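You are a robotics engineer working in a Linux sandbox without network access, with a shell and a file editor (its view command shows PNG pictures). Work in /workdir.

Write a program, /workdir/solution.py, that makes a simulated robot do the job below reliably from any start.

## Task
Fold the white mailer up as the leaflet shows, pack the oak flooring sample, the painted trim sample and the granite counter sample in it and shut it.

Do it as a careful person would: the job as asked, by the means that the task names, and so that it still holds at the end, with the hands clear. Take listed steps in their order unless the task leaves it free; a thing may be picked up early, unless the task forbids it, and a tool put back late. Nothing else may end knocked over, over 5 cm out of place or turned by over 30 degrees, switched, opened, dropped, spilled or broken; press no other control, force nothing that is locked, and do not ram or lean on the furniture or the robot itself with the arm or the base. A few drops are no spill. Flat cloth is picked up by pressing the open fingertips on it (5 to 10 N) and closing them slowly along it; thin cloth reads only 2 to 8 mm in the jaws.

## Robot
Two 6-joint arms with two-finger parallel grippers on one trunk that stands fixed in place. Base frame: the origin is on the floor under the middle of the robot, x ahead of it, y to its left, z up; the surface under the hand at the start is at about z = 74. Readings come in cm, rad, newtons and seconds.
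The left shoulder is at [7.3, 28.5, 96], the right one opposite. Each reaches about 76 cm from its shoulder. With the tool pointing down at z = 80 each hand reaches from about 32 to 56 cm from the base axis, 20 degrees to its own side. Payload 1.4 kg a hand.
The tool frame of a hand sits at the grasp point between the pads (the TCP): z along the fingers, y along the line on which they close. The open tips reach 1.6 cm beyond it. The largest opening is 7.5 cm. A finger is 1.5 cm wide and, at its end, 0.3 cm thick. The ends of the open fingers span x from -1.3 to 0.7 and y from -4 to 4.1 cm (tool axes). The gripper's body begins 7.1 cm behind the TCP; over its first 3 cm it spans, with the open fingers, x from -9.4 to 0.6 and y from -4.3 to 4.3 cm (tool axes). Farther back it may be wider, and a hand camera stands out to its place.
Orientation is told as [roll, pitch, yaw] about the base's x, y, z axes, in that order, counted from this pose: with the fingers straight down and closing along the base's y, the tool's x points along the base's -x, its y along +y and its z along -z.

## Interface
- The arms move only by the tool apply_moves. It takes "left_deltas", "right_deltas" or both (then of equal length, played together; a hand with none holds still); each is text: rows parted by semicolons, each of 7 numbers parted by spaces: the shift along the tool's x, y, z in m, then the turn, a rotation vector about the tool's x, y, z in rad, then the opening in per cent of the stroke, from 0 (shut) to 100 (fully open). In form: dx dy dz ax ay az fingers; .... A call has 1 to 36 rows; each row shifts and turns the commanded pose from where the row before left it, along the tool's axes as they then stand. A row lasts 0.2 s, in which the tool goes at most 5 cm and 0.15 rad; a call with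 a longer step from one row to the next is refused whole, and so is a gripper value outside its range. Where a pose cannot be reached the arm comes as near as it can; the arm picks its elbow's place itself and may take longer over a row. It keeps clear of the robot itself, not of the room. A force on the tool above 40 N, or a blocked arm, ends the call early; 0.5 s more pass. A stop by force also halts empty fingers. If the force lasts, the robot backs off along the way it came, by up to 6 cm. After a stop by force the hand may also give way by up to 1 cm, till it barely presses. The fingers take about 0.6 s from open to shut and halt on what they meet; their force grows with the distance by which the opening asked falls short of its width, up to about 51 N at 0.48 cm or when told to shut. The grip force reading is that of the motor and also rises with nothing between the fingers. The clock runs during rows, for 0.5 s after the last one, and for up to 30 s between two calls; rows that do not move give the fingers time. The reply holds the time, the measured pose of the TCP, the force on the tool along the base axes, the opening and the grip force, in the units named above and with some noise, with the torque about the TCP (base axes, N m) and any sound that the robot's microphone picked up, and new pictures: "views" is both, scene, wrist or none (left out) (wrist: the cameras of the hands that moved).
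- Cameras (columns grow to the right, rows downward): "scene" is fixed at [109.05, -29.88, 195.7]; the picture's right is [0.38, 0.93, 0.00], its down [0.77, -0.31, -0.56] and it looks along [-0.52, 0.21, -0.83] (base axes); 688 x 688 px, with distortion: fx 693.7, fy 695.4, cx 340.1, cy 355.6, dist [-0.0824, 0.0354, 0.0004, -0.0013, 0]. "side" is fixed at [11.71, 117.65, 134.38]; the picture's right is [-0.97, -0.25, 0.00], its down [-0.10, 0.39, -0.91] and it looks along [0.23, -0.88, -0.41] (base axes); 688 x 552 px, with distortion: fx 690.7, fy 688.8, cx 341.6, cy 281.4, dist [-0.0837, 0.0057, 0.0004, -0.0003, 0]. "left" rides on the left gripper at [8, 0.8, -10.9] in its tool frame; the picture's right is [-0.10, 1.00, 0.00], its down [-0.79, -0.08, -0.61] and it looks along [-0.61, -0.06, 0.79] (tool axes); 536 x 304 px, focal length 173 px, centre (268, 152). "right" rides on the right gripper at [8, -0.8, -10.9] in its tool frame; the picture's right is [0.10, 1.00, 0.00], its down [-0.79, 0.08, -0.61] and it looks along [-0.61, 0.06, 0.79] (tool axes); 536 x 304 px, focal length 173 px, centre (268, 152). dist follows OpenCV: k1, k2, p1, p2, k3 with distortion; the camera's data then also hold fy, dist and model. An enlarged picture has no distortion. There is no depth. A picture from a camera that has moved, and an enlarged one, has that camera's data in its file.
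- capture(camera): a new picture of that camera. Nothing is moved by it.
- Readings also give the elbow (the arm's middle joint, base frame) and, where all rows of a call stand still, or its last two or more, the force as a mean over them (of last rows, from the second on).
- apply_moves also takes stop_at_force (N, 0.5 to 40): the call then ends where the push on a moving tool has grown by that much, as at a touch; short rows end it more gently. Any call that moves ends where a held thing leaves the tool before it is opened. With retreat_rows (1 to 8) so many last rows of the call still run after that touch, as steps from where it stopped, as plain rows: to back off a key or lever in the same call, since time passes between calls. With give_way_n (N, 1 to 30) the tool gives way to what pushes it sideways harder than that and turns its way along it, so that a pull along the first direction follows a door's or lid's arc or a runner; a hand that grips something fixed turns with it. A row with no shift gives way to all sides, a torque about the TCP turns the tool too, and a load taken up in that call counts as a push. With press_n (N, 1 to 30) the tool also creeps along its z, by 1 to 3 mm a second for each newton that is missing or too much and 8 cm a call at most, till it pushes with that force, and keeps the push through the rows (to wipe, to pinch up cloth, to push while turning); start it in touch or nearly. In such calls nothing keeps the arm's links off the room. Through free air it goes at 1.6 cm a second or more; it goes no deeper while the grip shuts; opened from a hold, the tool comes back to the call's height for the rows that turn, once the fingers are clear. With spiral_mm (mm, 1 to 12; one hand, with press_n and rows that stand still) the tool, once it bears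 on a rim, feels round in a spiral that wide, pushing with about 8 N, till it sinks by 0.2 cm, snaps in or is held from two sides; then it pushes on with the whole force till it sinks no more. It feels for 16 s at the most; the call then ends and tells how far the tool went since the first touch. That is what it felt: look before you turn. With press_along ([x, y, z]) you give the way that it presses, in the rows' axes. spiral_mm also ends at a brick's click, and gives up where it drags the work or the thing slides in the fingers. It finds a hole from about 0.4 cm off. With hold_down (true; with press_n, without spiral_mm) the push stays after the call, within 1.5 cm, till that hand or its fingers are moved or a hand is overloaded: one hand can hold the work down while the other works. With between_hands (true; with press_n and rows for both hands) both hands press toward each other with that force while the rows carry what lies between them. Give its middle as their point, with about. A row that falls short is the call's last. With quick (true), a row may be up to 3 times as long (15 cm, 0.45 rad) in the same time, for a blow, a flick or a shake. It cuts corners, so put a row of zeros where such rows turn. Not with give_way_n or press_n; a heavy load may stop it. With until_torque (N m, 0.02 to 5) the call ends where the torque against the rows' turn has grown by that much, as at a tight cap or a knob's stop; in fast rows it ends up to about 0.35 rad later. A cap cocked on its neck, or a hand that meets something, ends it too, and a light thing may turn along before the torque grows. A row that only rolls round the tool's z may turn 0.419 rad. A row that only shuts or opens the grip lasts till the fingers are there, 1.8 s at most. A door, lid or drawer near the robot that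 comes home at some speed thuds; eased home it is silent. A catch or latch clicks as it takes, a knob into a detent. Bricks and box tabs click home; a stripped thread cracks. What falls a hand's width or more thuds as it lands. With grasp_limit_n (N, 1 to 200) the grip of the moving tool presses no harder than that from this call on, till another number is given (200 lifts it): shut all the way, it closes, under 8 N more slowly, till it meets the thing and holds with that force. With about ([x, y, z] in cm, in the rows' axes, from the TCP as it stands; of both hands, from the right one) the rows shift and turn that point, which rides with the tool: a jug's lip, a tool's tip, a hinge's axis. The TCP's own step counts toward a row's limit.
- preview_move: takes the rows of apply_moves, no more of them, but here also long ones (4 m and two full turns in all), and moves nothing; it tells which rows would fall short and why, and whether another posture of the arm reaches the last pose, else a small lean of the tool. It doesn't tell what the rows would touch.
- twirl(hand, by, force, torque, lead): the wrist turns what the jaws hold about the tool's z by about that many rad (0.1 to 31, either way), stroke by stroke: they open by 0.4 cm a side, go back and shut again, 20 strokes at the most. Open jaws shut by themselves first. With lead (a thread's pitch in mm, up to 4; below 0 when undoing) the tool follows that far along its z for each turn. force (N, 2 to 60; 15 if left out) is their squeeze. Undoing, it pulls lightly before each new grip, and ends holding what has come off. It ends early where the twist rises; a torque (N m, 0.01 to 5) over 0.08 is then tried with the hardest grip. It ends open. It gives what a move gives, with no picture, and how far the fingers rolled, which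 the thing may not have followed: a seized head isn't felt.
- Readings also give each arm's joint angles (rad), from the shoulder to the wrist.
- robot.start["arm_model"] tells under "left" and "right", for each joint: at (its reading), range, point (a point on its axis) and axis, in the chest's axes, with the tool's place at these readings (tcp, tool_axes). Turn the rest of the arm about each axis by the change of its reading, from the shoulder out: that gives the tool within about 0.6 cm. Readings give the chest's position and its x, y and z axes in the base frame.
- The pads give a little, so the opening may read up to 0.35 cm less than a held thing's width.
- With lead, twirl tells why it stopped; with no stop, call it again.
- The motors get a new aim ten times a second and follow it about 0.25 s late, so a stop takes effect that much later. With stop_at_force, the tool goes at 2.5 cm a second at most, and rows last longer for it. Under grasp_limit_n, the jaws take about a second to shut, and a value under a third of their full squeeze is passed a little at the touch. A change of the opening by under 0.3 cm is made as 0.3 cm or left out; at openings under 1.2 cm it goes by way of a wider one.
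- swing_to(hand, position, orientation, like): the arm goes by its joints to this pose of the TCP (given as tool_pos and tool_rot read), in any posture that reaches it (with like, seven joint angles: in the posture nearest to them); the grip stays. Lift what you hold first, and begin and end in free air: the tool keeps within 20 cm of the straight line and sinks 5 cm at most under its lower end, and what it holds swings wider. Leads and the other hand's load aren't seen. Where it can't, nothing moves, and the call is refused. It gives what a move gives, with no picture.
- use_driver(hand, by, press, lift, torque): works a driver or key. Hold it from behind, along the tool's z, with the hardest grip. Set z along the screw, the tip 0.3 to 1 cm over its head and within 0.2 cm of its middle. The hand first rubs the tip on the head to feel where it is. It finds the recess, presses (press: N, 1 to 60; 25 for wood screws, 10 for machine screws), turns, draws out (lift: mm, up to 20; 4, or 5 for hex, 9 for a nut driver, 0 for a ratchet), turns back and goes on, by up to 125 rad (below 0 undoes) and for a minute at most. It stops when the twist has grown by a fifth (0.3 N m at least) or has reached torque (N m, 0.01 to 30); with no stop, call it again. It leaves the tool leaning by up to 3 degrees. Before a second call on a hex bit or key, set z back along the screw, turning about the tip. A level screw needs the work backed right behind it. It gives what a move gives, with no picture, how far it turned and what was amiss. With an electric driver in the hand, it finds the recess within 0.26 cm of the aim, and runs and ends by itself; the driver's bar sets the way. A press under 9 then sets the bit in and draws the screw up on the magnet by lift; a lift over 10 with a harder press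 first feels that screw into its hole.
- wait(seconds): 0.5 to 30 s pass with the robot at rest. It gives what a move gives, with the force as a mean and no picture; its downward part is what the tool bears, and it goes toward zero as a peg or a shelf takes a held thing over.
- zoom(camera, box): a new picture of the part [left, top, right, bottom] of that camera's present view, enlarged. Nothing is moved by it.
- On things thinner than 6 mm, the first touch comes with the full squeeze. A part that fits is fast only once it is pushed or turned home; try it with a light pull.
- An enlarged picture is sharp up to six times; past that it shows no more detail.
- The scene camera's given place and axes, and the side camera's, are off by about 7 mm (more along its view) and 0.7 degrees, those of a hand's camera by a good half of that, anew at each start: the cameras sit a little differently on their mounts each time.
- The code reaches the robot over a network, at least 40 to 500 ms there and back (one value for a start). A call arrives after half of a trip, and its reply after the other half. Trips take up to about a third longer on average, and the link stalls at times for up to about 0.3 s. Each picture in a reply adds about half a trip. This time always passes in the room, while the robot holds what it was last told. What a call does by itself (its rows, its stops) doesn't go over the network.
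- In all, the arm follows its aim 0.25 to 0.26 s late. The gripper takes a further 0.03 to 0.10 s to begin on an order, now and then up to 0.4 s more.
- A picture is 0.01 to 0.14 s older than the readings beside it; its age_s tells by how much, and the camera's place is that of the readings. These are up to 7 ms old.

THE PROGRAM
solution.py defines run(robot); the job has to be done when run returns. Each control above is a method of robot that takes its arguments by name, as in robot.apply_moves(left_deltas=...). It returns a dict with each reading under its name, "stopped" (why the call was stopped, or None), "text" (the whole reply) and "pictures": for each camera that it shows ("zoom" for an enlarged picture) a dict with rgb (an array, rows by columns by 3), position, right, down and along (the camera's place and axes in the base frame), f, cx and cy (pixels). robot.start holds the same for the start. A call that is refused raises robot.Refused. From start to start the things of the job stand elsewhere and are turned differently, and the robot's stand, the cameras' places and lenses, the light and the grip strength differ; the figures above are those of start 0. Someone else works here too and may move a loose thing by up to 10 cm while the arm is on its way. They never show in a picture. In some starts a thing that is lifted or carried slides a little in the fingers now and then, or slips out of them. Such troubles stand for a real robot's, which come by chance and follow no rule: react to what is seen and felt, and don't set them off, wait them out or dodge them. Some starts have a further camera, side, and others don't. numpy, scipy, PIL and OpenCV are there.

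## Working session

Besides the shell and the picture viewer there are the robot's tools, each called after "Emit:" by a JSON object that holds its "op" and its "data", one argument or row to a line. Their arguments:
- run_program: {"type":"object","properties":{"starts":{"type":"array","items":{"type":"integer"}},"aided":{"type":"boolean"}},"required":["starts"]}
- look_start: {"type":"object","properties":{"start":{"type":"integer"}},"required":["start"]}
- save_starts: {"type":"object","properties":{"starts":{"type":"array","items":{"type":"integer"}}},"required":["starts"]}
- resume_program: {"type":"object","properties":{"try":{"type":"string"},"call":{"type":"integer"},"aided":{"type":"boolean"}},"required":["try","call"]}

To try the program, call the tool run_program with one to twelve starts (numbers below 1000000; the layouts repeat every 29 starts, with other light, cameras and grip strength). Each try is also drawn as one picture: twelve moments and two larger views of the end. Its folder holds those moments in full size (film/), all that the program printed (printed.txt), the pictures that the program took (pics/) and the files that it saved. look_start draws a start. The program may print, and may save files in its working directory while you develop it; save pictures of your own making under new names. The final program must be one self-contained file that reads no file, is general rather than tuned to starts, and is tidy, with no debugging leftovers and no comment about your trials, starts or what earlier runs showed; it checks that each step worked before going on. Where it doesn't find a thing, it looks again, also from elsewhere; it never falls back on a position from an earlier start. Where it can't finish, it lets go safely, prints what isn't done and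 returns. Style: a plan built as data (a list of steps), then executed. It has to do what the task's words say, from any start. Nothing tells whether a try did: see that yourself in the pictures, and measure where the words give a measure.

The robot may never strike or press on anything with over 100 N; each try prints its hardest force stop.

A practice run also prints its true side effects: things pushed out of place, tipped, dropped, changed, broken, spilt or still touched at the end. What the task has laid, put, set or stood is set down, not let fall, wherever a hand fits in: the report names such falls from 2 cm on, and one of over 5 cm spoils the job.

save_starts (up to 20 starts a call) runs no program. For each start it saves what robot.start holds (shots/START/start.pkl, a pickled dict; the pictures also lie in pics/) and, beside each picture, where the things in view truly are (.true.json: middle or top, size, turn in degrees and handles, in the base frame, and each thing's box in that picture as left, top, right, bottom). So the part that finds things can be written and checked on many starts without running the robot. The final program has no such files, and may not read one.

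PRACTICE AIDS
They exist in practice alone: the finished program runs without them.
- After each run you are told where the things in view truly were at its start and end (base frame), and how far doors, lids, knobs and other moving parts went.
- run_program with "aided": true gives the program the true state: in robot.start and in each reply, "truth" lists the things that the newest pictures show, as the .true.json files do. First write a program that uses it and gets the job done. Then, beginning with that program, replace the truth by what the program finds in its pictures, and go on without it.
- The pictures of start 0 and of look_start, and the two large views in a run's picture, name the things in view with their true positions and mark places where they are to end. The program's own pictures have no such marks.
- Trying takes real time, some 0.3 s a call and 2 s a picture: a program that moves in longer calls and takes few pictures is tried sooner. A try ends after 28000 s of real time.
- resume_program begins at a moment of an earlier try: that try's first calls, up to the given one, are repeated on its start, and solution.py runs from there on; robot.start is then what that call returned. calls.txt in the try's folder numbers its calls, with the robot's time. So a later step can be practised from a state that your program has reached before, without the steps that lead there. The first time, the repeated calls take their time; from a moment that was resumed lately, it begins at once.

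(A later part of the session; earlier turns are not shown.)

```bash
cd /workdir/dev; sed -n 1,250p src/50_steps.py
```

```text
# ---------------------------------------------------------------- the steps

HANDLE = 56


class Job(Tidier):
    """Each step goes on from the state that it finds, and ends by checking its result."""

    def __init__(self, robot):
        super().__init__(robot)
        self.locked = set()

    def lay_out_blank(self, slack=2.5):
        """Has the flat blank at the place for the folding, with room round it."""
        if self.attempt > 1:
            self.locate(*SAMPLES)
            self.make_room()
        for go in range(7):
            if apart(self.eyes.place, self.work) < (1 + go / 8 if go else slack):
                return
            self.slide_blank()
        raise Trouble("the blank does not follow the fingers")

    def slide_blank(self):
        """Drags the blank by a fingertip on each side."""
        def path(side, at, turn):
            return [self.key(side, (*at, CARD), turn, push=-8 * Z, pace=2, place=place) for place in places]

        def stance(side):
            stances = [((along, 13), tool(heading, lean)) for along in (0, 4, -4) for heading, lean in ((-65, 10), (-90, 10), (-40, 25))]
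            return max(stances, key=lambda choice: min(1, self.ease(side, *path(side, *choice)[::len(places) - 1])))

        count = 3 + int(apart(self.eyes.place, self.work) / 1.2)
        places = way(self.eyes.place, self.work, count)
        stances = {side: stance(side) for side in SIDES}
        self.reach({side: self.press_keys(side, *stances[side], 8)[0] for side in SIDES})
        places, paths = way(self.eyes.place, self.work, count), {}
        for side in SIDES:
            keys = path(side, *stances[side])
            pulled = [key._replace(push=key.push + 6.5 * unit(key.position - last.position + 1e-6)) for last, key in zip(keys, keys[1:])]
            eased = keys[-1]._replace(push=np.zeros(3))
            paths[side] = [*self.press_keys(side, *stances[side], 8)[1:], *pulled, pulled[-1], eased, eased,
                           eased._replace(position=eased.position + 5 * Z)]
        self.rig.move(paths)
        self.eyes.expect_at(0.25 * places[0] + 0.75 * self.work)
        self.look()

    def fold_back_ear(self, side):
        """Lifts a back ear and lays it over, so that it comes to rest upright."""
        self.lay_out_blank()
        if self.eyes.angle("back ear", side) < 26:
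            self.lift_edge(side, (8.4 - 0.5 * (self.attempt % 3), 9), 4.85)
            self.look(side, back_ear=(35, 22))
            require(self.eyes.angle("back ear", side) > 26, "the ear stays down")
        turn, hinge = tool(0, 12, 25), vec(8.4, 9, 0.15)
        self.arrive(side, self.key(side, hinge + (0, 6, 6), turn), 7)
        self.move(side, self.key(side, hinge + (0, 6, 1), turn, pace=2),
                  *self.crease(side, hinge, Y, Z, 3.6, turn, 30, 172, 1.6, 2, 1.2), self.key(side, hinge + (0, 0, 8), turn))
        self.look(side, back_ear=(78, 22))
        require(self.eyes.angle("back ear", side) > 72, "the ear springs back")

    def lift_inner_wall(self, side):
        if self.eyes.inner_rise(side) < 25:
            self.lay_out_blank()
            self.lift_edge(side, (0, 16.9), 6.9)
            self.look(side, wall_top=(16, 8), inner_wall=(20, 20))
            require(self.eyes.inner_rise(side) > 25, "the inner wall stays down")

    def flap_key(self, side, angle, along, gap, pitch=0, slide=0, **more):
        """The key with the jaws on an inner wall that stands at an angle, with the floor tipped about its front crease."""
        tip, hinge = about(Y, -pitch), vec(-5.4, 0, 0.15)
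        at = vec(2, 16.9 + along * cos(angle), 0.4 + along * sin(angle))
        return self.key(side, hinge + tip @ (at - hinge) + slide * X, tip @ tool(0, 0, 90 - angle), gap, **more)

    def take_inner_wall(self, side):
        def by_edge(beyond, **more):
            return self.key(side, edge - beyond * turn[:, 2], turn, 4.5, **more)

        rise, turn = max(self.eyes.inner_rise(side), 33), tool(0, 0, 90 - HANDLE)
        edge = vec(2, 16.9 + 6.9 * cos(rise), 0.3 + 6.9 * sin(rise))
        self.arrive(side, by_edge(3), 11)
        self.move(side, by_edge(-1.6, pace=1.6), self.flap_key(side, HANDLE, 3.2, 4.5, pace=1),
                  *[self.flap_key(side, HANDLE, 2.4, 0)] * 3, self.flap_key(side, HANDLE, 2.4, 0, push=-2 * Z), grasp_limit_n=60)
        require(self.arms[side].gap > 0.12, "the inner wall is not in the jaws")

    def crease_front_wall(self):
        """Tips the floor forward by a side flap, so that the table bends the front wall."""
        side = SIDES[self.attempt % 4 < 2]
        self.lift_inner_wall(side)
        self.lay_out_blank()
        self.take_inner_wall(side)
        self.travel({-side: self.rest_key(-side)})
        most = 49.4 - self.eyes.place[0]
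        keys = [self.flap_key(side, HANDLE, 2.4, 0, pitch, min(most, 3 * sin(2 * pitch) + 33 * (1 - cos(pitch))), push=-3 * Z, pace=1.8)
                for pitch in np.linspace(0, 72, 13)]
        ending = [self.flap_key(side, 42, along, gap, 0, 0.7) for along, gap in ((2.4, 0), (2.4, 3), (2.4, 3), (9.5, 3))]
        self.move(side, *keys, *keys[-1:] * 7, *keys[::-1], *ending)
        self.eyes.expect_at(self.eyes.place + (0.7, 0, 0))
        self.look(side, front_wall=(27, 14), wall_top=(12, 8), inner_wall=(28, 13))
        require(self.eyes.angle("front wall") > 20, "the front wall stays down")

    def wall_key(self, side, height, gap, **more):
        """The key with the jaws over the upright front wall's top edge."""
        return self.key(side, (-5.4, 5.3, height), tool(-90, 41), gap, **more)

    def stand_front_wall(self):
        """Bends the front wall well past upright with the near finger's pad, so that it stays standing."""
        def key(angle, shift=(0, 0, 0), force=3, pace=1.4):
            ray, onward = vec(-cos(angle), 0, sin(angle)), vec(sin(angle), 0, cos(angle))
            at = vec(-5.4, 5, 0.15) + (7.06 * ray - 2 * Z if angle < 90 else 5.06 * ray) - 0.15 * onward + shift
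            return self.key(LEFT, at, tool(-90, 30), np.interp(angle, (45, 110), (7, 3.2)), -1,
                            push=force * (onward - np.interp(angle, (40, 70), (1, 0)) * ray), pace=pace)

        if self.eyes.angle("front wall") < 20:
            self.crease_front_wall()
        self.lay_out_blank()
        start = max(self.eyes.angle("front wall"), 27)
        self.arrive(LEFT, key(start, (-1.3, 0, 6), 0, 3), 10, ((4.2, 4), tool(-10, 5, 24), 21))
        self.move(LEFT, key(start, (-1.3, 0, 0), 0, 2), key(start, force=0), *map(key, np.linspace(start, 145, 8)), *[key(145)] * 3)
        on_ears = self.tip(LEFT, -1)[2]
        for force in range(14, 32, 2):
            self.move(LEFT, *[key(145)._replace(push=force * self.frame(LEFT)[0] @ vec(0.3, 0, -0.95))] * 3)
            if on_ears - self.tip(LEFT, -1)[2] > 1.1:
                break
        self.rig.wait(4)
        self.move(LEFT, key(145), key(145), key(130, force=0), key(100, force=0), self.wall_key(LEFT, 5.4, 5, pace=1.5))
        for side in SIDES:
            self.expect(side, front_ear=(-32, 18))
        self.look(front_wall=(88, 20))
        require(self.eyes.angle("front wall") > 86 - 3 * self.attempt, "the front wall springs back")

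    def hold_front_wall(self, side):
        if self.holding(side, "front wall"):
            return
        if np.linalg.norm(self.arms[side].key.position - self.wall_key(side, 5.4, 5).position) > 1.5:
            self.reach({side: self.wall_key(side, 10, 5)})
        self.move(side, self.wall_key(side, 5.4, 5, pace=2), *[self.wall_key(side, 5.4, 0)] * 2,
                  self.wall_key(side, 5.4, 0, push=-7 * Z), grasp_limit_n=40)
        self.note_hold(side, "front wall", 0.12, 0.6)
        self.expect(side, front_wall=(90, 3))

    def fold_front_ear(self, side):
        self.hold_front_wall(-side)
        turn, hinge = tool(-90, 46, 8), vec(-5.7, 9, 4.2)
        start = min(0, self.eyes.angle("front ear", side))
        behind = hinge + about(Z, -start) @ vec(-2.3, 3.4, 0)
        self.reach({side: self.key(side, behind + 6 * Z, turn)})
        self.move(side, self.key(side, behind, turn, pace=2),
                  *self.crease(side, hinge, Y, X, 3.4, turn, start, 160, 2.0, 1.5), self.key(side, hinge + (3, 3, 6), turn))
        self.look(side, front_ear=(80, 25))
        require(self.eyes.angle("front ear", side) > 72, "the ear springs back")

    def take_back_ear(self, side):
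        def key(gap, back=0, **more):
            wall, turn = self.eyes.angle("back wall"), tool(0, 5)
            at = vec(5.4, 9, 0.15) + about(Y, -wall) @ vec(4.2, 0, 2.3)
            return self.key(side, at - back * turn[:, 2], turn, gap, **more)

        self.reach({side: key(4, 5)})
        self.move(side, key(4, 4), key(4, pace=1.5), key(0), key(0), grasp_limit_n=60)
        self.note_hold(side, "back ear", 0.12, 0.6)

    def swing_back_wall(self, side, goal):
        """Turns the back wall to an angle by the ear in the jaws."""
        def key(angle):
            turn = about(-axes[:, 1] * side, angle - wall)
            return Key(hinge + turn @ (held.position - hinge), turn @ held.turn, 0, -(3 + angle / 20) * Z, 1)

        wall, held, (axes, origin) = self.eyes.angle("back wall"), self.arms[side].key, self.frame(side)
        hinge = origin + axes @ vec(5.4, 0, 0.15)
        self.move(side, *map(key, np.linspace(wall, goal, 2 + int(abs(goal - wall) / 7))))
        self.look(back_wall=(goal, 5))

    def raise_back_wall(self):
        """Takes the back wall up hand over hand by its ears, and leaves the right hand holding it."""
        if not self.holding(RIGHT, "back ear"):
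            if not self.holding(LEFT, "back ear"):
                self.hold_front_wall(RIGHT)
                self.take_back_ear(LEFT)
                self.swing_back_wall(LEFT, 48)
            self.take_back_ear(RIGHT)
            self.carry(SIDES, self.bench)
        if LEFT in self.holds:
            self.release(LEFT)
            self.move(LEFT, self.scoop_key(LEFT, 24, 12, 10, 48, pace=4))
        if abs(self.eyes.angle("back wall") - 90) > 4:
            self.swing_back_wall(RIGHT, 90)
        require(self.holding(RIGHT, "back ear") and abs(self.eyes.angle("back wall") - 90) < 5, "the back wall is not upright")

    def scoop_key(self, side, y, z, lean, bank, gap=0, pace=1.2, **more):
        """The key with the inner finger's tip at a point of the side's cross-section."""
        return self.key(side, (0.8, y, z), about(X, -bank) @ tool(0, lean), gap, -1, pace=pace, **more)

    def raise_side(self, side):
        """Lifts the outer wall by the foot of the inner one, gets under it and pushes it upright."""
        def by_foot(angle):
            ray = vec(0, cos(angle), sin(angle))
            return self.scoop_key(side, *(vec(0, 9.33, 0.15) + 8.1 * ray)[1:], 10, 48, push=-3 * ray)

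        if self.eyes.angle("outer wall", side) < 18:
            edge = 16.9 + 6.9 * cos(max(25, self.eyes.inner_rise(side)))
            self.reach({side: self.scoop_key(side, edge + 2.5, 3.5, 10, 48)}, 10)
            self.move(side, self.scoop_key(side, edge + 1, 0.9, 10, 48), self.scoop_key(side, 18.6, 0.8, 10, 48),
                      *map(by_foot, (5, 15, 25, 35, 45, 55, 65, 65)),
                      self.scoop_key(side, 17.5, 5.5, 10, 48), self.scoop_key(side, 18, 1.6, 10, 48))
            self.look(side, outer_wall=(22, 13))
            require(self.eyes.angle("outer wall", side) > 12, "the side wall stays down")
        else:
            self.reach({side: self.scoop_key(side, 22, 3.5, 10, 48)}, 14)
            self.move(side, self.scoop_key(side, 18, 1.6, 10, 48))
        self.move(side, *(self.scoop_key(side, *point) for point in (
            (15.2, 1.2, 10, 48), (14.7, 3.7, 16, 56), (13.6, 6.8, 24, 64, 3), (11.8, 10, 34, 64, 6.4),
            (8.8, 10.9, 42, 58, 7), (6, 10, 42, 50, 6.4))))
        self.look(side, outer_wall=(78, 25), wall_top=(self.eyes.angle("wall top", side) + 5, 8),
                  inner_wall=(self.eyes.angle("inner wall", side) + 15, 15))
        require(self.eyes.angle("outer wall", side) > 55, "the side wall has not come up")

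    def ridge_key(self, side, z, gap, force=0, **more):
        """The key with the jaws astride a rolled side and the palm toward its ridge."""
        return self.key(side, (1.5, 9, z), tool(0, 42), gap, push=-force * Z, **more)._replace(lever=vec(0.6, 0, -5.6))

    def seat_side(self, side):
        """Presses the ridge level, squeezes the inner wall home and eases off, till both tabs click into their slots."""
        def press(gap, force, rows=1):
            return [self.ridge_key(side, 2.2, gap, force, pace=1)] * rows

        before = self.rig.clicks
        self.move(side, self.ridge_key(side, 3.2, 3, pace=1), *press(2.4, 8), grasp_limit_n=60)
        for squeeze in (19, 17, 20, 12, 20, 8, 14):
            self.move(side, *press(2.4, 19, 7), *press(2.4, squeeze), *press(0, squeeze, 6))
            self.move(side, *press(1.4, 20, 4))
            if self.rig.clicks - before >= 2:
                break
            self.move(side, *(key for force in range(18, 4, -2) for key in press(2, force)))
        require(self.rig.clicks - before >= 2, "the tabs do not click home")
        self.locked.add(side)
        self.move(side, *press(2, 22, 4), *press(2, 12), *press(0, 12, 4), grasp_limit_n=25)
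        self.note_hold(side, "side", 0.5, 1.5)

    def hold_side(self, side):
        if not self.holding(side, "side"):
            self.reach({side: self.ridge_key(side, 9, 3)}, 11)
            self.move(side, self.ridge_key(side, 3.5, 3, pace=1.5), *[self.ridge_key(side, 3.5, 0)] * 3,
                      self.ridge_key(side, 3.5, 0, 6), grasp_limit_n=25)
            self.note_hold(side, "side", 0.5, 1.5)

    def lock_side(self, side):
        """Rolls a side over both ears and locks it, while the other hand holds the mailer."""
        if side in self.locked:
            return
```

```bash
cd /workdir/dev; sed -n 251,470p src/50_steps.py; cat src/60_plan.py; cat build.sh; cat exp/head.py
```

```text
        if -side in self.locked:
            self.hold_side(-side)
        else:
            self.raise_back_wall()
        self.raise_side(side)
        self.move(side, *(self.scoop_key(side, y, z, 42, bank, gap) for y, z, bank, gap in (
            (4.8, 8.3, 34, 5.8), (4.4, 6.3, 16, 5.4), (5.2, 4.6, 5, 4.4))))
        self.look(side, outer_wall=(90, 5), wall_top=(27, 10), inner_wall=(100, 10))
        self.seat_side(side)
        self.look(side, outer_wall=(90, 2), wall_top=(87, 2), inner_wall=(93, 2), front_ear=(90, 2), back_ear=(90, 2))

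    def place_box(self, slack=3):
        """Has the open box standing free, where both hands reach it."""
        if apart(self.eyes.place, self.bench) > slack:
            if not self.holds:
                self.hold_side(LEFT if self.eyes.place[1] > self.bench[1] else RIGHT)
            self.carry(list(self.holds), self.bench)
        if self.holds:
            self.release(*SIDES)
            self.look()
        require(min(self.eyes.angle("outer wall", side) for side in SIDES) > 75, "a side has come open")

    def lies_in_box(self, name):
        """Whether a sample that has left the jaws over the box is nowhere on the table."""
        return name in self.survey(name) or (np.abs(seen_from(self.eyes.place, self.eyes.samples[name][:2])) < (6, 9)).all()

    def lay_in(self, name):
        grip = self.hover(name, PACKING_LEANS)
        if grip is None:
            self.shift(name, self.needed_room())
            raise Trouble("the %s lies awkwardly" % name)
        require(apart(self.eyes.place, self.bench) < 4, "the box has been moved")
        beside = grip._replace(place=vec(*placed((-1, 20 * grip.side), self.eyes.place), self.eyes.place[2]))
        self.grasp(name, grip)
        self.convey(name, grip.side, *self.skim(grip, beside))
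        self.rig.settle(grip.side)
        self.look()
        require(apart(self.eyes.place, self.bench) < 4, "the box has been moved")
        above, inside = (grip._replace(place=self.eyes.place, bank=bank) for bank in (16, 8))
        beside, gap = beside._replace(bank=16), SAMPLES[name].width + 0.5
        self.convey(name, grip.side, self.grip_key(beside, 9, 0))
        self.over_box = True
        self.convey(name, grip.side, self.grip_key(above, 9, 0), self.grip_key(above, 5, 0, pace=1.8))
        self.set_down(name, inside, CARD + THICKNESS * (len(SAMPLES) - len(self.eyes.samples)), gap)
        self.move(grip.side, self.grip_key(inside, 4.5, gap, pace=2), self.grip_key(above, 6.5, gap, pace=2),
                  self.grip_key(above, 9, gap), self.grip_key(beside, 9, gap))

    def pack(self, name):
        """Lays a sample in the box, on top of those that are there."""
        self.place_box()
        if not (self.over_box and self.lies_in_box(name)):
            self.over_box = False
            self.lay_in(name)
        self.over_box = False
        del self.eyes.samples[name]

    def on_lid(self, tilt, bend, beyond, y):
        """A point on the tuck, or for `beyond` below 0 on the lid, with the lid tilted forward from upright."""
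        angle = tilt + bend * (beyond > 0)
        hinge = vec(5.4, y, 7.2)
        return hinge + 10.39 * vec(-sin(tilt), 0, cos(tilt)) + beyond * vec(-sin(angle), 0, cos(angle))

    def lid_tilt(self):
        return self.eyes.angle("back wall") + self.eyes.angle("lid") - 90

    def hold_lid(self, side):
        """Clamps the lid's edge together with the flat wing beside it."""
        def clamp(tilt, y, gap, **more):
            return self.key(side, self.on_lid(tilt, 0, -6.3, y), about(Y, -tilt) @ tool(-89, 73), gap, **more)

        self.reach({side: clamp(self.lid_tilt(), 16, 5), -side: self.wing_key(-side, -15, 10, 1)}, 14)
        tilt = self.lid_tilt()
        self.move(side, clamp(tilt, 7.2, 5, pace=2), *[clamp(tilt, 7.2, 0)] * 3, clamp(0, 7.2, 0, push=-5 * Z), grasp_limit_n=200)
        self.note_hold(side, "lid", 0.12, 0.6)
        self.look(lid=(0, 4))

    def wing_key(self, side, angle, radius, gap, **more):
        """The key with the jaws' front finger at an angle round a wing's hinge."""
        turn, height = tool(np.interp(angle, (60, 140), (-78, -89)), 70), np.interp(angle, (100, 150), (12.2, 11.4))
        return self.key(side, (5.4 - radius * sin(angle), 8.2 + radius * cos(angle), height), turn, gap, -1, **more)

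    def sweep(self, side, key, goals, force):
        """Pushes a flap of the lid from angle to angle, harder while the finger lags; a hand that holds the lid pushes back."""
        def braced(key):
            return held._replace(push=-key.push * (1, 1, 0.5), lever=held.turn.T @ (key.position - held.position))

        held, least, most, stage = self.arms[-side].key, 0.75 * force, 1.7 * force, 0
        for _ in range(len(goals) + 4):
            keys = [key(angle, force) for angle in (goals[stage] - 10, goals[stage])]
            self.rig.move({side: keys, **({-side: list(map(braced, keys))} if -side in self.holds else {})})
            lag = (keys[-1].position - self.arms[side].pose()[0]) @ unit(keys[-1].push)
            force, stage = np.clip(force + 1.3 * lag, least, most), stage + (lag < 1)
            if stage == len(goals):
                break
        return {-side: [held]}

    def pinch_wing(self, side):
        """Sweeps a wing forward with one finger and squeezes it against the lid."""
        def key(angle, force):
            radius, gap = np.interp(angle, (60, 130), (4.3, 3.5)), np.interp(angle, (10, 35, 60, 85, 110, 130), (0, 2, 5, 6, 6, 5))
            return self.wing_key(side, angle, radius, gap, push=force * vec(-cos(angle), -sin(angle), 0), pace=1.2)

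        if self.holding(side, "wing"):
            return
        start = self.wing_key(side, -15, 10, 1)
        if np.linalg.norm(self.arms[side].key.position - start.position) > 3:
            self.reach({side: start}, 14)
        self.move(side, self.wing_key(side, -15, 8, 1), key(-20, 0), key(5, 0))
        eased = self.sweep(side, key, (35, 65, 95, 125), 2.5)
        self.rig.move({side: [self.wing_key(side, 160, 3, 2.4, pace=1), *[self.wing_key(side, 174, 3, 0)] * 6], **eased}, grasp_limit_n=40)
        self.note_hold(side, "wing", 0.4, 1.5)
        self.expect(side, wing=(172, 3), lid=(0, 4))

    def fold_tuck(self):
        """Sweeps the tuck forward and down with one finger and squeezes it against the lid, which the right hand holds."""
        def key(bend, radius, force=0, gap=None, aside=0, pace=1.4):
            turn = tool(np.interp(bend, (70, 130), (-80, -89)), 70)
            gap = np.interp(bend, (20, 80), (2, 6.6)) if gap is None else gap
            return self.key(LEFT, self.on_lid(0, bend, radius, aside + np.interp(bend, (100, 150), (3.6, 5.2))), turn, gap, -1,
                            push=force * vec(-cos(bend), 0, -sin(bend)), pace=pace)

        if not self.holding(RIGHT, "wing"):
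            self.place_box(6)
            if self.eyes.angle("wing", LEFT) < 45:
                self.hold_lid(LEFT)
            self.pinch_wing(RIGHT)
        self.release(LEFT)
        self.carry((RIGHT,), self.bench)
        behind = min(0, self.lid_tilt() * 3.4 + self.eyes.angle("tuck")) - 25
        self.reach({LEFT: key(behind, 5.2, aside=9, pace=3)}, 20)
        self.move(LEFT, key(behind, 5.2, pace=2), key(-5, 5.2))
        eased = self.sweep(LEFT, lambda bend, force: key(bend, np.interp(bend, (20, 100), (5, 3.7)), force), (25, 50, 75, 100, 125), 6)
        self.rig.move({LEFT: [key(145, 3.4, 3, 3.4, pace=0.8), key(165, 3, 1, 1.4, pace=0.8), *[key(174, 2.8, 0, 0)] * 20], **eased},
                      grasp_limit_n=30)
        self.move(LEFT, key(150, 3.4, 0, 3.5), key(120, 4.4, 0, 6), key(80, 5, 0, 6), key(80, 5, 0, 6, 11, 3), self.wing_key(LEFT, -15, 10, 1))
        self.look(tuck=(80, 28))
        require(self.eyes.angle("tuck") > 76, "the tuck springs back")

    def fold_wings(self):
        for side in (RIGHT, LEFT):
            self.pinch_wing(side)
        self.rig.wait(3)
        self.holds.clear()
        self.rig.move({side: [self.wing_key(side, 130, 3.4, 5, pace=1.5), self.wing_key(side, 90, 4, 6), self.wing_key(side, 30, 9, 6)]
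                       for side in SIDES})
        for side in SIDES:
            self.expect(side, wing=(100, 20))
        self.look()
        require(min(self.eyes.angle("wing", side) for side in SIDES) > 76, "a wing springs back")

    def lid_key(self, tilt, roll, lean, gap=FULL_GAP, **more):
        """The key with the back finger on the lid's outside."""
        turn = tool(-78, lean) @ about(Z, roll)
        return self.key(LEFT, self.on_lid(tilt, 0, -3.3, 5.3) + 0.15 * Z - 0.55 * turn[:, 0], turn, gap, 1, **more)

    def lower_lid(self):
        """Brings the lid down with one finger on its back, while the other steers the tuck in behind the front wall."""
        def straddle(tilt, bend, down=3.3, y=5.3, slack=0, **more):
            ends = self.on_lid(tilt, bend, -3.3, y), self.on_lid(tilt, bend, down, y)
            fingers, span = tool(-78, 70)[:, 2], ends[0] - ends[1]
            span = span - Y * (span @ fingers) / fingers[1]
            turn = np.column_stack([cross(unit(span), fingers), unit(span), fingers])
            gap = min(FULL_GAP, np.linalg.norm(span) + 0.35 + slack)
            return self.key(LEFT, sum(ends) / 2 - (0.55 + slack / 2) * turn[:, 0], turn, gap, **more)

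        beside = {LEFT: straddle(self.lid_tilt(), self.eyes.angle("tuck"), y=13, slack=2), RIGHT: self.wing_key(RIGHT, 30, 14, 6)}
        self.reach(beside, 9)
        tilt, bend = self.lid_tilt(), self.eyes.angle("tuck")
        self.move(LEFT, straddle(tilt, bend, slack=2, pace=2), straddle(tilt, bend))
        force, stages = 4.5, [((12, 100), (24, 110)), ((36, 116), (46, 120, 3.2)), ((56, 122, 3), (64, 122, 2.7))]
        for _ in range(6):
            keys = [straddle(*point, pace=1, push=force * vec(-0.25, 0, -1)) for point in stages[0]]
            self.move(LEFT, *keys)
            lag = self.arms[LEFT].pose()[0][2] - keys[-1].position[2]
            self.expect(LEFT, lid=(stages[0][-1][0], 7), tuck=(stages[0][-1][1], 10))
            self.eyes.look()
            force = np.clip(force + 1.5 * lag, 2, 10)
            stages = stages[1:] if lag < 0.7 else [stages[0][-1:]] + stages[1:]
            if not stages:
                break
        down = dict(pace=0.8, push=-force * Z)
        self.move(LEFT, straddle(71, 114, 2.2, **down), self.lid_key(76, 10, 66, 5.5, **down),
                  self.lid_key(83, -5, 58, **down), self.lid_key(90, -10, 45, **down))

    def shut_lid(self):
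        if self.lid_tilt() < 72:
            self.lower_lid()
        else:
            self.reach({LEFT: self.lid_key(50, -10, 45)}, 14)
            self.move(LEFT, self.lid_key(90, -10, 45, pace=1))
        self.move(LEFT, *[self.lid_key(90, -10, 45, push=-12 * Z)] * 10, self.lid_key(90, -10, 45),
                  self.key(LEFT, (-3, 8, 14), tool(-78, 45), FULL_GAP, pace=1.5))
        self.expect(LEFT, lid=(85, 22), tuck=(92, 8))
        self.rest(14)
        self.look()
        require(self.lid_tilt() > 78, "the lid springs up")

    def back_off(self, give_up=False):
        """Takes the hands that hold nothing, or both, away from the work, and sees how things stand."""
        self.put_back()
        if give_up:
            self.release(*SIDES)
        for side, arm in self.arms.items():
            if not self.holding(side, self.holds.get(side, "nothing")):
                self.holds.pop(side, None)
                if arm.key.position[2] < TABLE + 22:
                    self.let_go(side, min(FULL_GAP, arm.gap + (0.8 if arm.gap > 4 else 2.5)), 4 * Z - 5 * arm.key.turn[:, 2])
        if not (give_up or self.eyes.look() or self.holds):
            self.locate()


# ---------------------------------------------------------------- the plan

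Step = namedtuple("Step", "what action arguments tries", defaults=[(), 4])

PLAN = [
    Step("find the mailer and the samples", Job.choose_places, tries=2),
    Step("make room for the folding", Job.make_room, tries=6),
    Step("lay out the blank", Job.lay_out_blank, (1,)),
    Step("crease the left back ear", Job.fold_back_ear, (LEFT,), 8),
    Step("crease the left inner wall", Job.lift_inner_wall, (LEFT,), 8),
    Step("crease the right back ear", Job.fold_back_ear, (RIGHT,), 8),
    Step("crease the right inner wall", Job.lift_inner_wall, (RIGHT,), 8),
    Step("stand the front wall up", Job.stand_front_wall, tries=6),
    Step("fold the right front ear in", Job.fold_front_ear, (RIGHT,)),
    Step("fold the left front ear in", Job.fold_front_ear, (LEFT,)),
    Step("raise the back wall", Job.raise_back_wall),
    Step("roll the left side over and lock it", Job.lock_side, (LEFT,)),
    Step("roll the right side over and lock it", Job.lock_side, (RIGHT,)),
    Step("stand the box free", Job.place_box, (1,)),
    *(Step("pack the " + name, Job.pack, (name,), 6) for name in SAMPLES),
    Step("fold the tuck", Job.fold_tuck),
    Step("fold the wings", Job.fold_wings),
    Step("shut the lid", Job.shut_lid),
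]


def perform(job, step, troubles):
    """Tries a step till its check holds; gives what was last amiss, or None."""
    for job.attempt in range(step.tries):
        try:
            if job.attempt:
                job.back_off()
            return step.action(job, *step.arguments)
        except troubles as trouble:
            amiss = str(trouble)
    return amiss


def run(robot):
    job, troubles = Job(robot), (Trouble, robot.Refused)
    for number, step in enumerate(PLAN):
        amiss = perform(job, step, troubles)
        if amiss:
            perform(job, Step("let go", Job.back_off, (True,), 2), troubles)
            print("Could not %s: %s. Not done: %s." % (step.what, amiss, "; ".join(left.what for left in PLAN[number:])))
            return
    print("The mailer is folded, packed and shut.")
#!/bin/bash
# usage: build.sh final | build.sh ['python lines appended to the dev build']
cd /workdir/dev
if [ "$1" = final ]; then cat src/*.py > ../solution.py; else (cat src/*.py exp/head.py; [ -n "$RES" ] && python3 resume.py ${RES/:/ }; echo "$1") > ../solution.py; fi
python3 -m py_compile ../solution.py && wc -l ../solution.py


# ================================================================ development only
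import pickle, traceback, time, os
np.set_printoptions(suppress=True, precision=1, linewidth=250)
def log(*a):
    open('log.txt', 'a').write(' '.join(str(x) for x in a) + '\n')
def short(n): return ''.join(w[0] for w in n.split()) if ' ' in n else n
class Tap:
    """Records every call."""
    def __init__(s, robot): s.r = robot; s.start = robot.start; s.Refused = robot.Refused; s.n = 0; s.rec = []; s.T = {}; s.looks = []; s.t = 0; s.pics = 0; s.keep('start', {}, robot.start)
    def keep(s, name, kw, r):
        s.rec.append((name, kw, {k: v for k, v in r.items() if k != 'pictures'})); s.t = r.get('t', s.t)
        for t in r.get('truth') or []: s.T[t['name'].replace('white mailer ', '').replace('lid wing', 'wing').replace('tuck flap', 'tuck')] = (s.n, t)
    def dump(s): pickle.dump((s.rec, s.looks), open('rec.pkl', 'wb'))
    def __getattr__(s, name):
        f = getattr(s.r, name)
        def call(**kw):
            r = f(**kw); s.n += 1; s.keep(name, kw, r)
            extra = [l for l in r['text'].split('\n') if not l.startswith(('t:', 'left_', 'right_', 'chest', 'truth', 'stops so far')) and 'pics/' not in l and 'joints allow' not in l and l.strip()]
            if extra and name not in ('zoom', 'capture'): log('     call', s.n, '|'.join(extra)[:200])
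            return r
        return call
import sys
def caller():
    f = sys._getframe(2); names = []
    while f:
        if isinstance(f.f_locals.get('self'), Hands) and f.f_code.co_name not in ('look', '<genexpr>'): names.append(f.f_code.co_name)
        f = f.f_back
    return '<'.join(names[:2])
_accept, _update, _find, _perform, _run, _back = Eyes.accept, Eyes.update, Eyes.find, perform, run, Job.back_off
shown = {}
def accept(self, fit): self.last = fit; return _accept(self, fit)
def update(self, *a):
    R = self.rig.robot; prior = self.state.copy(), self.covariance.copy(); t0 = time.process_time(); ok = _update(self, *a); f = self.last; out = []
    for c in CREASES:
        v = f.state[ENTRY[c]]; n, t = R.T.get(c, (-9, {})); t = t.get('now') if n > R.n - 4 else None
        if abs(v - shown.get(c, 0)) > 6 or t is not None and abs(v - t) > 7 and abs(t - shown.get(c + 't', 0)) > 5: shown[c] = v; shown[c + 't'] = t or 0; out.append('%s=%.0f%s' % (short(c), v, '' if t is None else '(%.0f)' % t))
    b = R.T.get('white mailer', (0, None))[1]; d = f.state[PLACE] - vec(*b['centre'][:2], wrapped(b['yaw'] + 90)) if b else 0
    log('  L%d c%d t%.0f %s' % (len(R.looks), R.n, R.t, caller()), 'q%.2f%s' % (f.share, '' if ok else ' LOST'), f.state[PLACE], 'd', d, *out, *(['tilt %.0f' % b['tilt']] if b and (b.get('tilt') or 0) > 3 else []), *(['cpu %.1f' % (time.process_time() - t0)] if time.process_time() - t0 > 2.5 else []))
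    R.looks.append(dict(call=R.n, tag=caller(), prior=prior, state=f.state.copy(), args=a, arms={s: (m.joints.copy(), m.gap) for s, m in self.rig.arms.items()}, views=[(cv2.imencode('.jpg', v.rgb, [1, 97, cv2.IMWRITE_JPEG_SAMPLING_FACTOR, cv2.IMWRITE_JPEG_SAMPLING_FACTOR_444])[1], v.f, v.centre, v.position, v.axes, v.part, v.errors) for v in self.views]))
    return ok
def find(self, name, *a):
    ok = _find(self, name, *a); t = self.rig.robot.T.get(name, (0, None))[1]; p = self.samples.get(name, np.zeros(3))
    log('     find', name[:5], p if ok else 'NONE', *(['d', vec(*(p[:2] - t['centre'][:2]), wrapped(p[2] - t['yaw'], 180))] if t else [])); return ok
def snapshot(job):
    E = job.eyes
    return dict(arms={s: {**m.__dict__, 'key': tuple(m.key)} for s, m in job.arms.items()}, eyes={k: v for k, v in E.__dict__.items() if k not in ('rig', 'views', 'tables', 'last', 'scene')},
                scene={**E.scene, 'rgb': E.scene['rgb'].shape}, job={k: v for k, v in job.__dict__.items() if k not in ('rig', 'arms', 'eyes', 'way_back')}, shown=dict(shown))
states = {}
def perform(job, step, troubles):
    R = job.rig.robot
    def action(job, *a):
        log('==', step.what, *(['attempt', job.attempt] if job.attempt else []), 'call', R.n, 't%.0f' % R.t)
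        if step in PLAN: states[R.n] = pickle.dumps({**snapshot(job), 'step': step.what}); pickle.dump(states, open('states.pkl', 'wb'))
        try: step.action(job, *a)
        except troubles as e:
            tb = traceback.extract_tb(e.__traceback__)
            log('  TROUBLE', e, '@', '>'.join(f.name for f in tb[1:] if f.name != 'require'), 'call', R.n, *['| %s tip %s gap %.2f F %s' % (NAME[s][0], job.tip(s), m.gap, m.force) for s, m in job.arms.items()]); raise
        finally: R.dump()
        if step.action is Job.choose_places: log('     work', job.work, 'bench', job.bench)
    if STOP and step.what.startswith(STOP): raise KeyboardInterrupt
    return _perform(job, step._replace(action=action, tries=min(step.tries, TRIES)), troubles)
Eyes.accept, Eyes.update, Eyes.find = accept, update, find
STATE, STOP, TRIES = None, None, 9
def run(robot):
    R = Tap(robot)
    try:
        if STATE is None: return _run(R)
        S = pickle.loads(STATE); job = Job.__new__(Job); job.rig = Rig(R); job.arms = job.rig.arms; job.eyes = E = Eyes.__new__(Eyes); job.way_back = []
        job.__dict__.update(S['job']); E.__dict__.update(S['eyes'], rig=job.rig, views=[], tables=[], scene={**S['scene'], 'rgb': np.zeros(S['scene']['rgb'], np.uint8)}); shown.update(S['shown'])
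        for s, a in S['arms'].items(): job.arms[s].__dict__.update({**a, 'key': Key(*a['key'])})
        for step in PLAN[[p.what for p in PLAN].index(S['step']):]:
            if perform(job, step, (Trouble, robot.Refused)): return log('GAVE UP')
    except KeyboardInterrupt: log('STOP')
    except Exception: log(traceback.format_exc())
    finally: R.dump(); log('END t%.0f calls %d' % (R.t, R.n))
```

```bash
cd /workdir/dev; cat seat.py; python3 seat.py 039 2>&1 | cut -c1-420 | head -90
```

```text
from lv import *
import glob
for d in sorted(glob.glob('/workdir/runs/%s*'%sys.argv[1])):
    run=d.split('/')[-1]; rec,looks=load(run)
    for i,L in enumerate(looks[:-1]):
        if L['tag']=='lock_side' and rec[L['call']+1][1].get('grasp_limit_n')==60:
            n=L['call']; h='left' if 'left_deltas' in rec[n+1][1] else 'right'; o=[]; P,A=truth_at(rec,n)
            for m in range(n+1,min(looks[i+1]['call']-2,n+9)):
                r=rec[m][2]; T={t['name'].replace('white mailer ',''):t.get('now') for t in r.get('truth') or []}
                o.append('%s/%s%s'%(round(T.get(h+' wall top',0)),round(T.get(h+' inner wall',0)),'*'*(r.get('heard') or '').count('click')))
            tot=sum((rec[m][2].get('heard') or '').count('click') for m in range(n+1,looks[i+1]['call']))
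            r=rec[n+2][2]; a=Arm(1 if h=='left' else -1,r); tip=a.reading[0]+a.reading[1]@FINGERTIP; l=about(Z,P[2]).T@(tip-vec(*P[:2],74))
            print(run[4:].ljust(8),h[0],'fw %.0f bw %.0f'%(A[0],A[1]),'tip',np.round(l*(1,a.side,1),1),'calls',looks[i+1]['call']-n-3,'clicks',tot,*o)
start1   l fw 90 bw 90 tip [1.2 8.2 2.1] calls 10 clicks 2 57/109 69/111 70/109 69/109 70/111 69/109 69/109 76/104
start1   r fw 89 bw 89 tip [1.3 8.  2.8] calls 10 clicks 2 31/132 58/122 71/105 76/94 70/110 69/110 69/109 75/105
start15  l fw 90 bw 90 tip [1.5 6.8 4. ] calls 10 clicks 2 99/61 98/64 97/65 96/66 80/89 79/90 79/90 75/105
start15  r fw 88 bw 88 tip [1.6 8.9 2.1] calls 23 clicks 0 38/126 73/107 70/109 69/109 72/109 69/110 69/109 70/110
start15  r fw 87 bw 86 tip [1.6 8.5 2.4] calls 3 clicks 0 80/89 67/106 45/69
start15  r fw 88 bw 86 tip [1.3 8.9 2. ] calls 4 clicks 2 76/96 72/108 90/90** 91/90
start16  l fw 90 bw 89 tip [1.9 8.5 1.8] calls 13 clicks 2 98/65 79/89 78/90 82/85 82/85 81/86 81/86 77/92
start16  r fw 89 bw 89 tip [1.7 8.8 1.9] calls 4 clicks 2 35/130 72/108 90/90** 90/90
start18  l fw 90 bw 90 tip [1.9 9.5 1.5] calls 22 clicks 2 42/124 70/110 69/109 69/109 70/110 70/109 69/110 70/110
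start18  r fw 89 bw 89 tip [1.7 8.5 2. ] calls 4 clicks 2 40/126 76/105 89/91** 90/90
start2   l fw 90 bw 91 tip [2.6 9.8 1.8] calls 23 clicks 0 33/130 73/107 70/109 70/109 72/108 69/110 69/109 71/110
start2   l fw 86 bw 91 tip [1.3 9.9 1.6] calls 23 clicks 0 75/96 70/110 69/109 69/109 70/110 70/109 69/109 69/111
start2   l fw 86 bw 91 tip [1.8 9.9 1.7] calls 23 clicks 0 76/95 68/112 75/96 76/95 68/112 74/97 76/95 70/110
start21  l fw 89 bw 90 tip [2.5 7.5 3.6] calls 11 clicks 2 94/67 89/74 80/89 78/91 79/91 70/110 70/109 70/109
start21  r fw 89 bw 89 tip [2.1 8.9 2.1] calls 4 clicks 2 98/64 76/104 90/89** 91/89
start23  l fw 90 bw 90 tip [1.8 9.5 1.9] calls 4 clicks 2 98/64 75/105 90/90** 92/89
start23  r fw 88 bw 89 tip [1.8 7.5 3. ] calls 6 clicks 2 88/77 82/84 85/81 75/105 90/89** 92/89
start5   l fw 90 bw 90 tip [1.9 7.8 2.8] calls 4 clicks 2 99/61 71/109 91/88** 92/88
start5   r fw 90 bw 89 tip [1.4 8.7 2.5] calls 10 clicks 2 34/130 60/120 71/104 75/94 69/111 70/109 69/109 76/104
start9   l fw 90 bw 89 tip [2.4 9.6 1.9] calls 7 clicks 2 32/131 59/121 65/110 71/99 76/104 91/90** 91/89
start9   r fw 90 bw 89 tip [2.1 8.  2.4] calls 7 clicks 2 95/68 77/93 76/94 78/92 75/105 90/90** 91/90
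```

```bash
cd /workdir/dev; cat cl.py; cat lv.py; ls /workdir/runs | tr '\n' ' ' | cut -c1-3000
```

```text
"""cl.py RUN from to [keys]: per call readings and truth"""
from lv import *
rec,looks=load(sys.argv[1]); keys=sys.argv[4:]
np.set_printoptions(precision=1)
for n in range(int(sys.argv[2]),int(sys.argv[3])+1):
    name,kw,r=rec[n]
    if 't' not in r: continue
    T={t['name'].replace('white mailer ',''):t for t in r.get('truth') or []}
    o=[]
    for k in keys:
        for m,t in T.items():
            if m.startswith(k): o.append('%s=%s'%(k,t['now'] if 'now' in t else '%s y%s%s'%(t['centre'],t['yaw'],' tilt%s'%t['tilt'] if t.get('tilt') else ''))); break
    print(n,'t%.0f'%r['t'],*['%s[%d] %s g%.2f F%s'%(h[0],kw[h+'_deltas'].count(';')+1,np.array(r[h+'_tool_pos']),r[h+'_gripper_width'],np.array(r[h+'_force'])) for h in('left','right') if h+'_deltas' in kw],*o)
"""lv.py RUN L# [L#...] : draws recorded looks"""
from vlib import *
def load(run): return pickle.load(open('/workdir/runs/%s/rec.pkl'%run,'rb'))
class Stub:
    def __init__(s,**k): s.__dict__.update(k)
def eyes_of(L):
    E=Eyes.__new__(Eyes); E.state,E.covariance=L['prior'][0].copy(),L['prior'][1].copy(); arms={}
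    for s,(q,g) in L['arms'].items(): a=Arm.__new__(Arm); a.side,a.base,a.joints,a.gap=s,vec(6,30*s,96),q,g; a.key=Key(0,0,0 if 4.8<g<5.5 else g,0,0); arms[s]=a
    E.rig=Stub(arms=arms); E.views=[View(dict(rgb=cv2.imdecode(j,1),f=f,cx=c[0],cy=c[1]),p,ax,part,err) for j,f,c,p,ax,part,err in L['views']]; E.hide_arms(); return E
def truth_at(rec,n):
    A={}; P=None
    for _,_,r in rec[:n+1]:
        for t in r.get('truth') or []:
            m=t['name']
            if m=='white mailer': P=vec(*t['centre'][:2],wrapped(t['yaw']+90))
            elif 'now' in t and m.startswith('white mailer'): A[m[13:].replace('lid wing','wing').replace('tuck flap','tuck')]=t['now']
    return P,vec(*[A.get(c,0) for c in CREASES])
if __name__=='__main__':
    ims=[]; run=None
    for a in sys.argv[1:]:
        if '_' in a: run=a; rec,looks=load(run); continue
        L=looks[int(a)]; ims+=draw(eyes_of(L).views,L['state'],run[4:]+' L'+a)
    sheet(ims)
003_start0 004_start0 005_start7 006_start7 007_start7 008_start14 008_start24 008_start3 008_start7 009_start10 009_start24 009_start25 009_start3 009_start7 010_start10 010_start2 010_start3 010_start4 010_start7 011_start17 011_start24 011_start25 011_start3 011_start7 011_start9 012_start17 012_start24 012_start25 012_start7 012_start9 013_start17 013_start24 013_start7 013_start9 014_start17 014_start24 014_start25 014_start7 014_start9 015_start17 015_start24 015_start25 015_start4 015_start7 015_start9 016_start17 016_start24 016_start36 016_start4 016_start7 016_start9 017_start17 017_start24 017_start25 017_start4 017_start7 017_start9 018_start2 018_start24 018_start25 018_start28 018_start4 018_start7 018_start9 019_start13 019_start2 019_start24 019_start28 019_start6 019_start7 019_start9 020_start17 020_start24 020_start25 020_start28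 020_start7 020_start9 021_start24 021_start25 021_start28 021_start9 022_start13 022_start2 022_start24 022_start25 022_start9 023_start2 023_start24 023_start25 023_start9 024_start25 025_start25 026_start25 027_start25 028_start25 029_start25 030_start25 031_start25 032_start25 033_start25 034_start25 035_start25 036_start25 037_start25 038_start0 038_start10 038_start11 038_start14 038_start25 038_start3 039_start1 039_start12 039_start15 039_start16 039_start18 039_start2 039_start20 039_start21 039_start23 039_start5 039_start8 039_start9 
```

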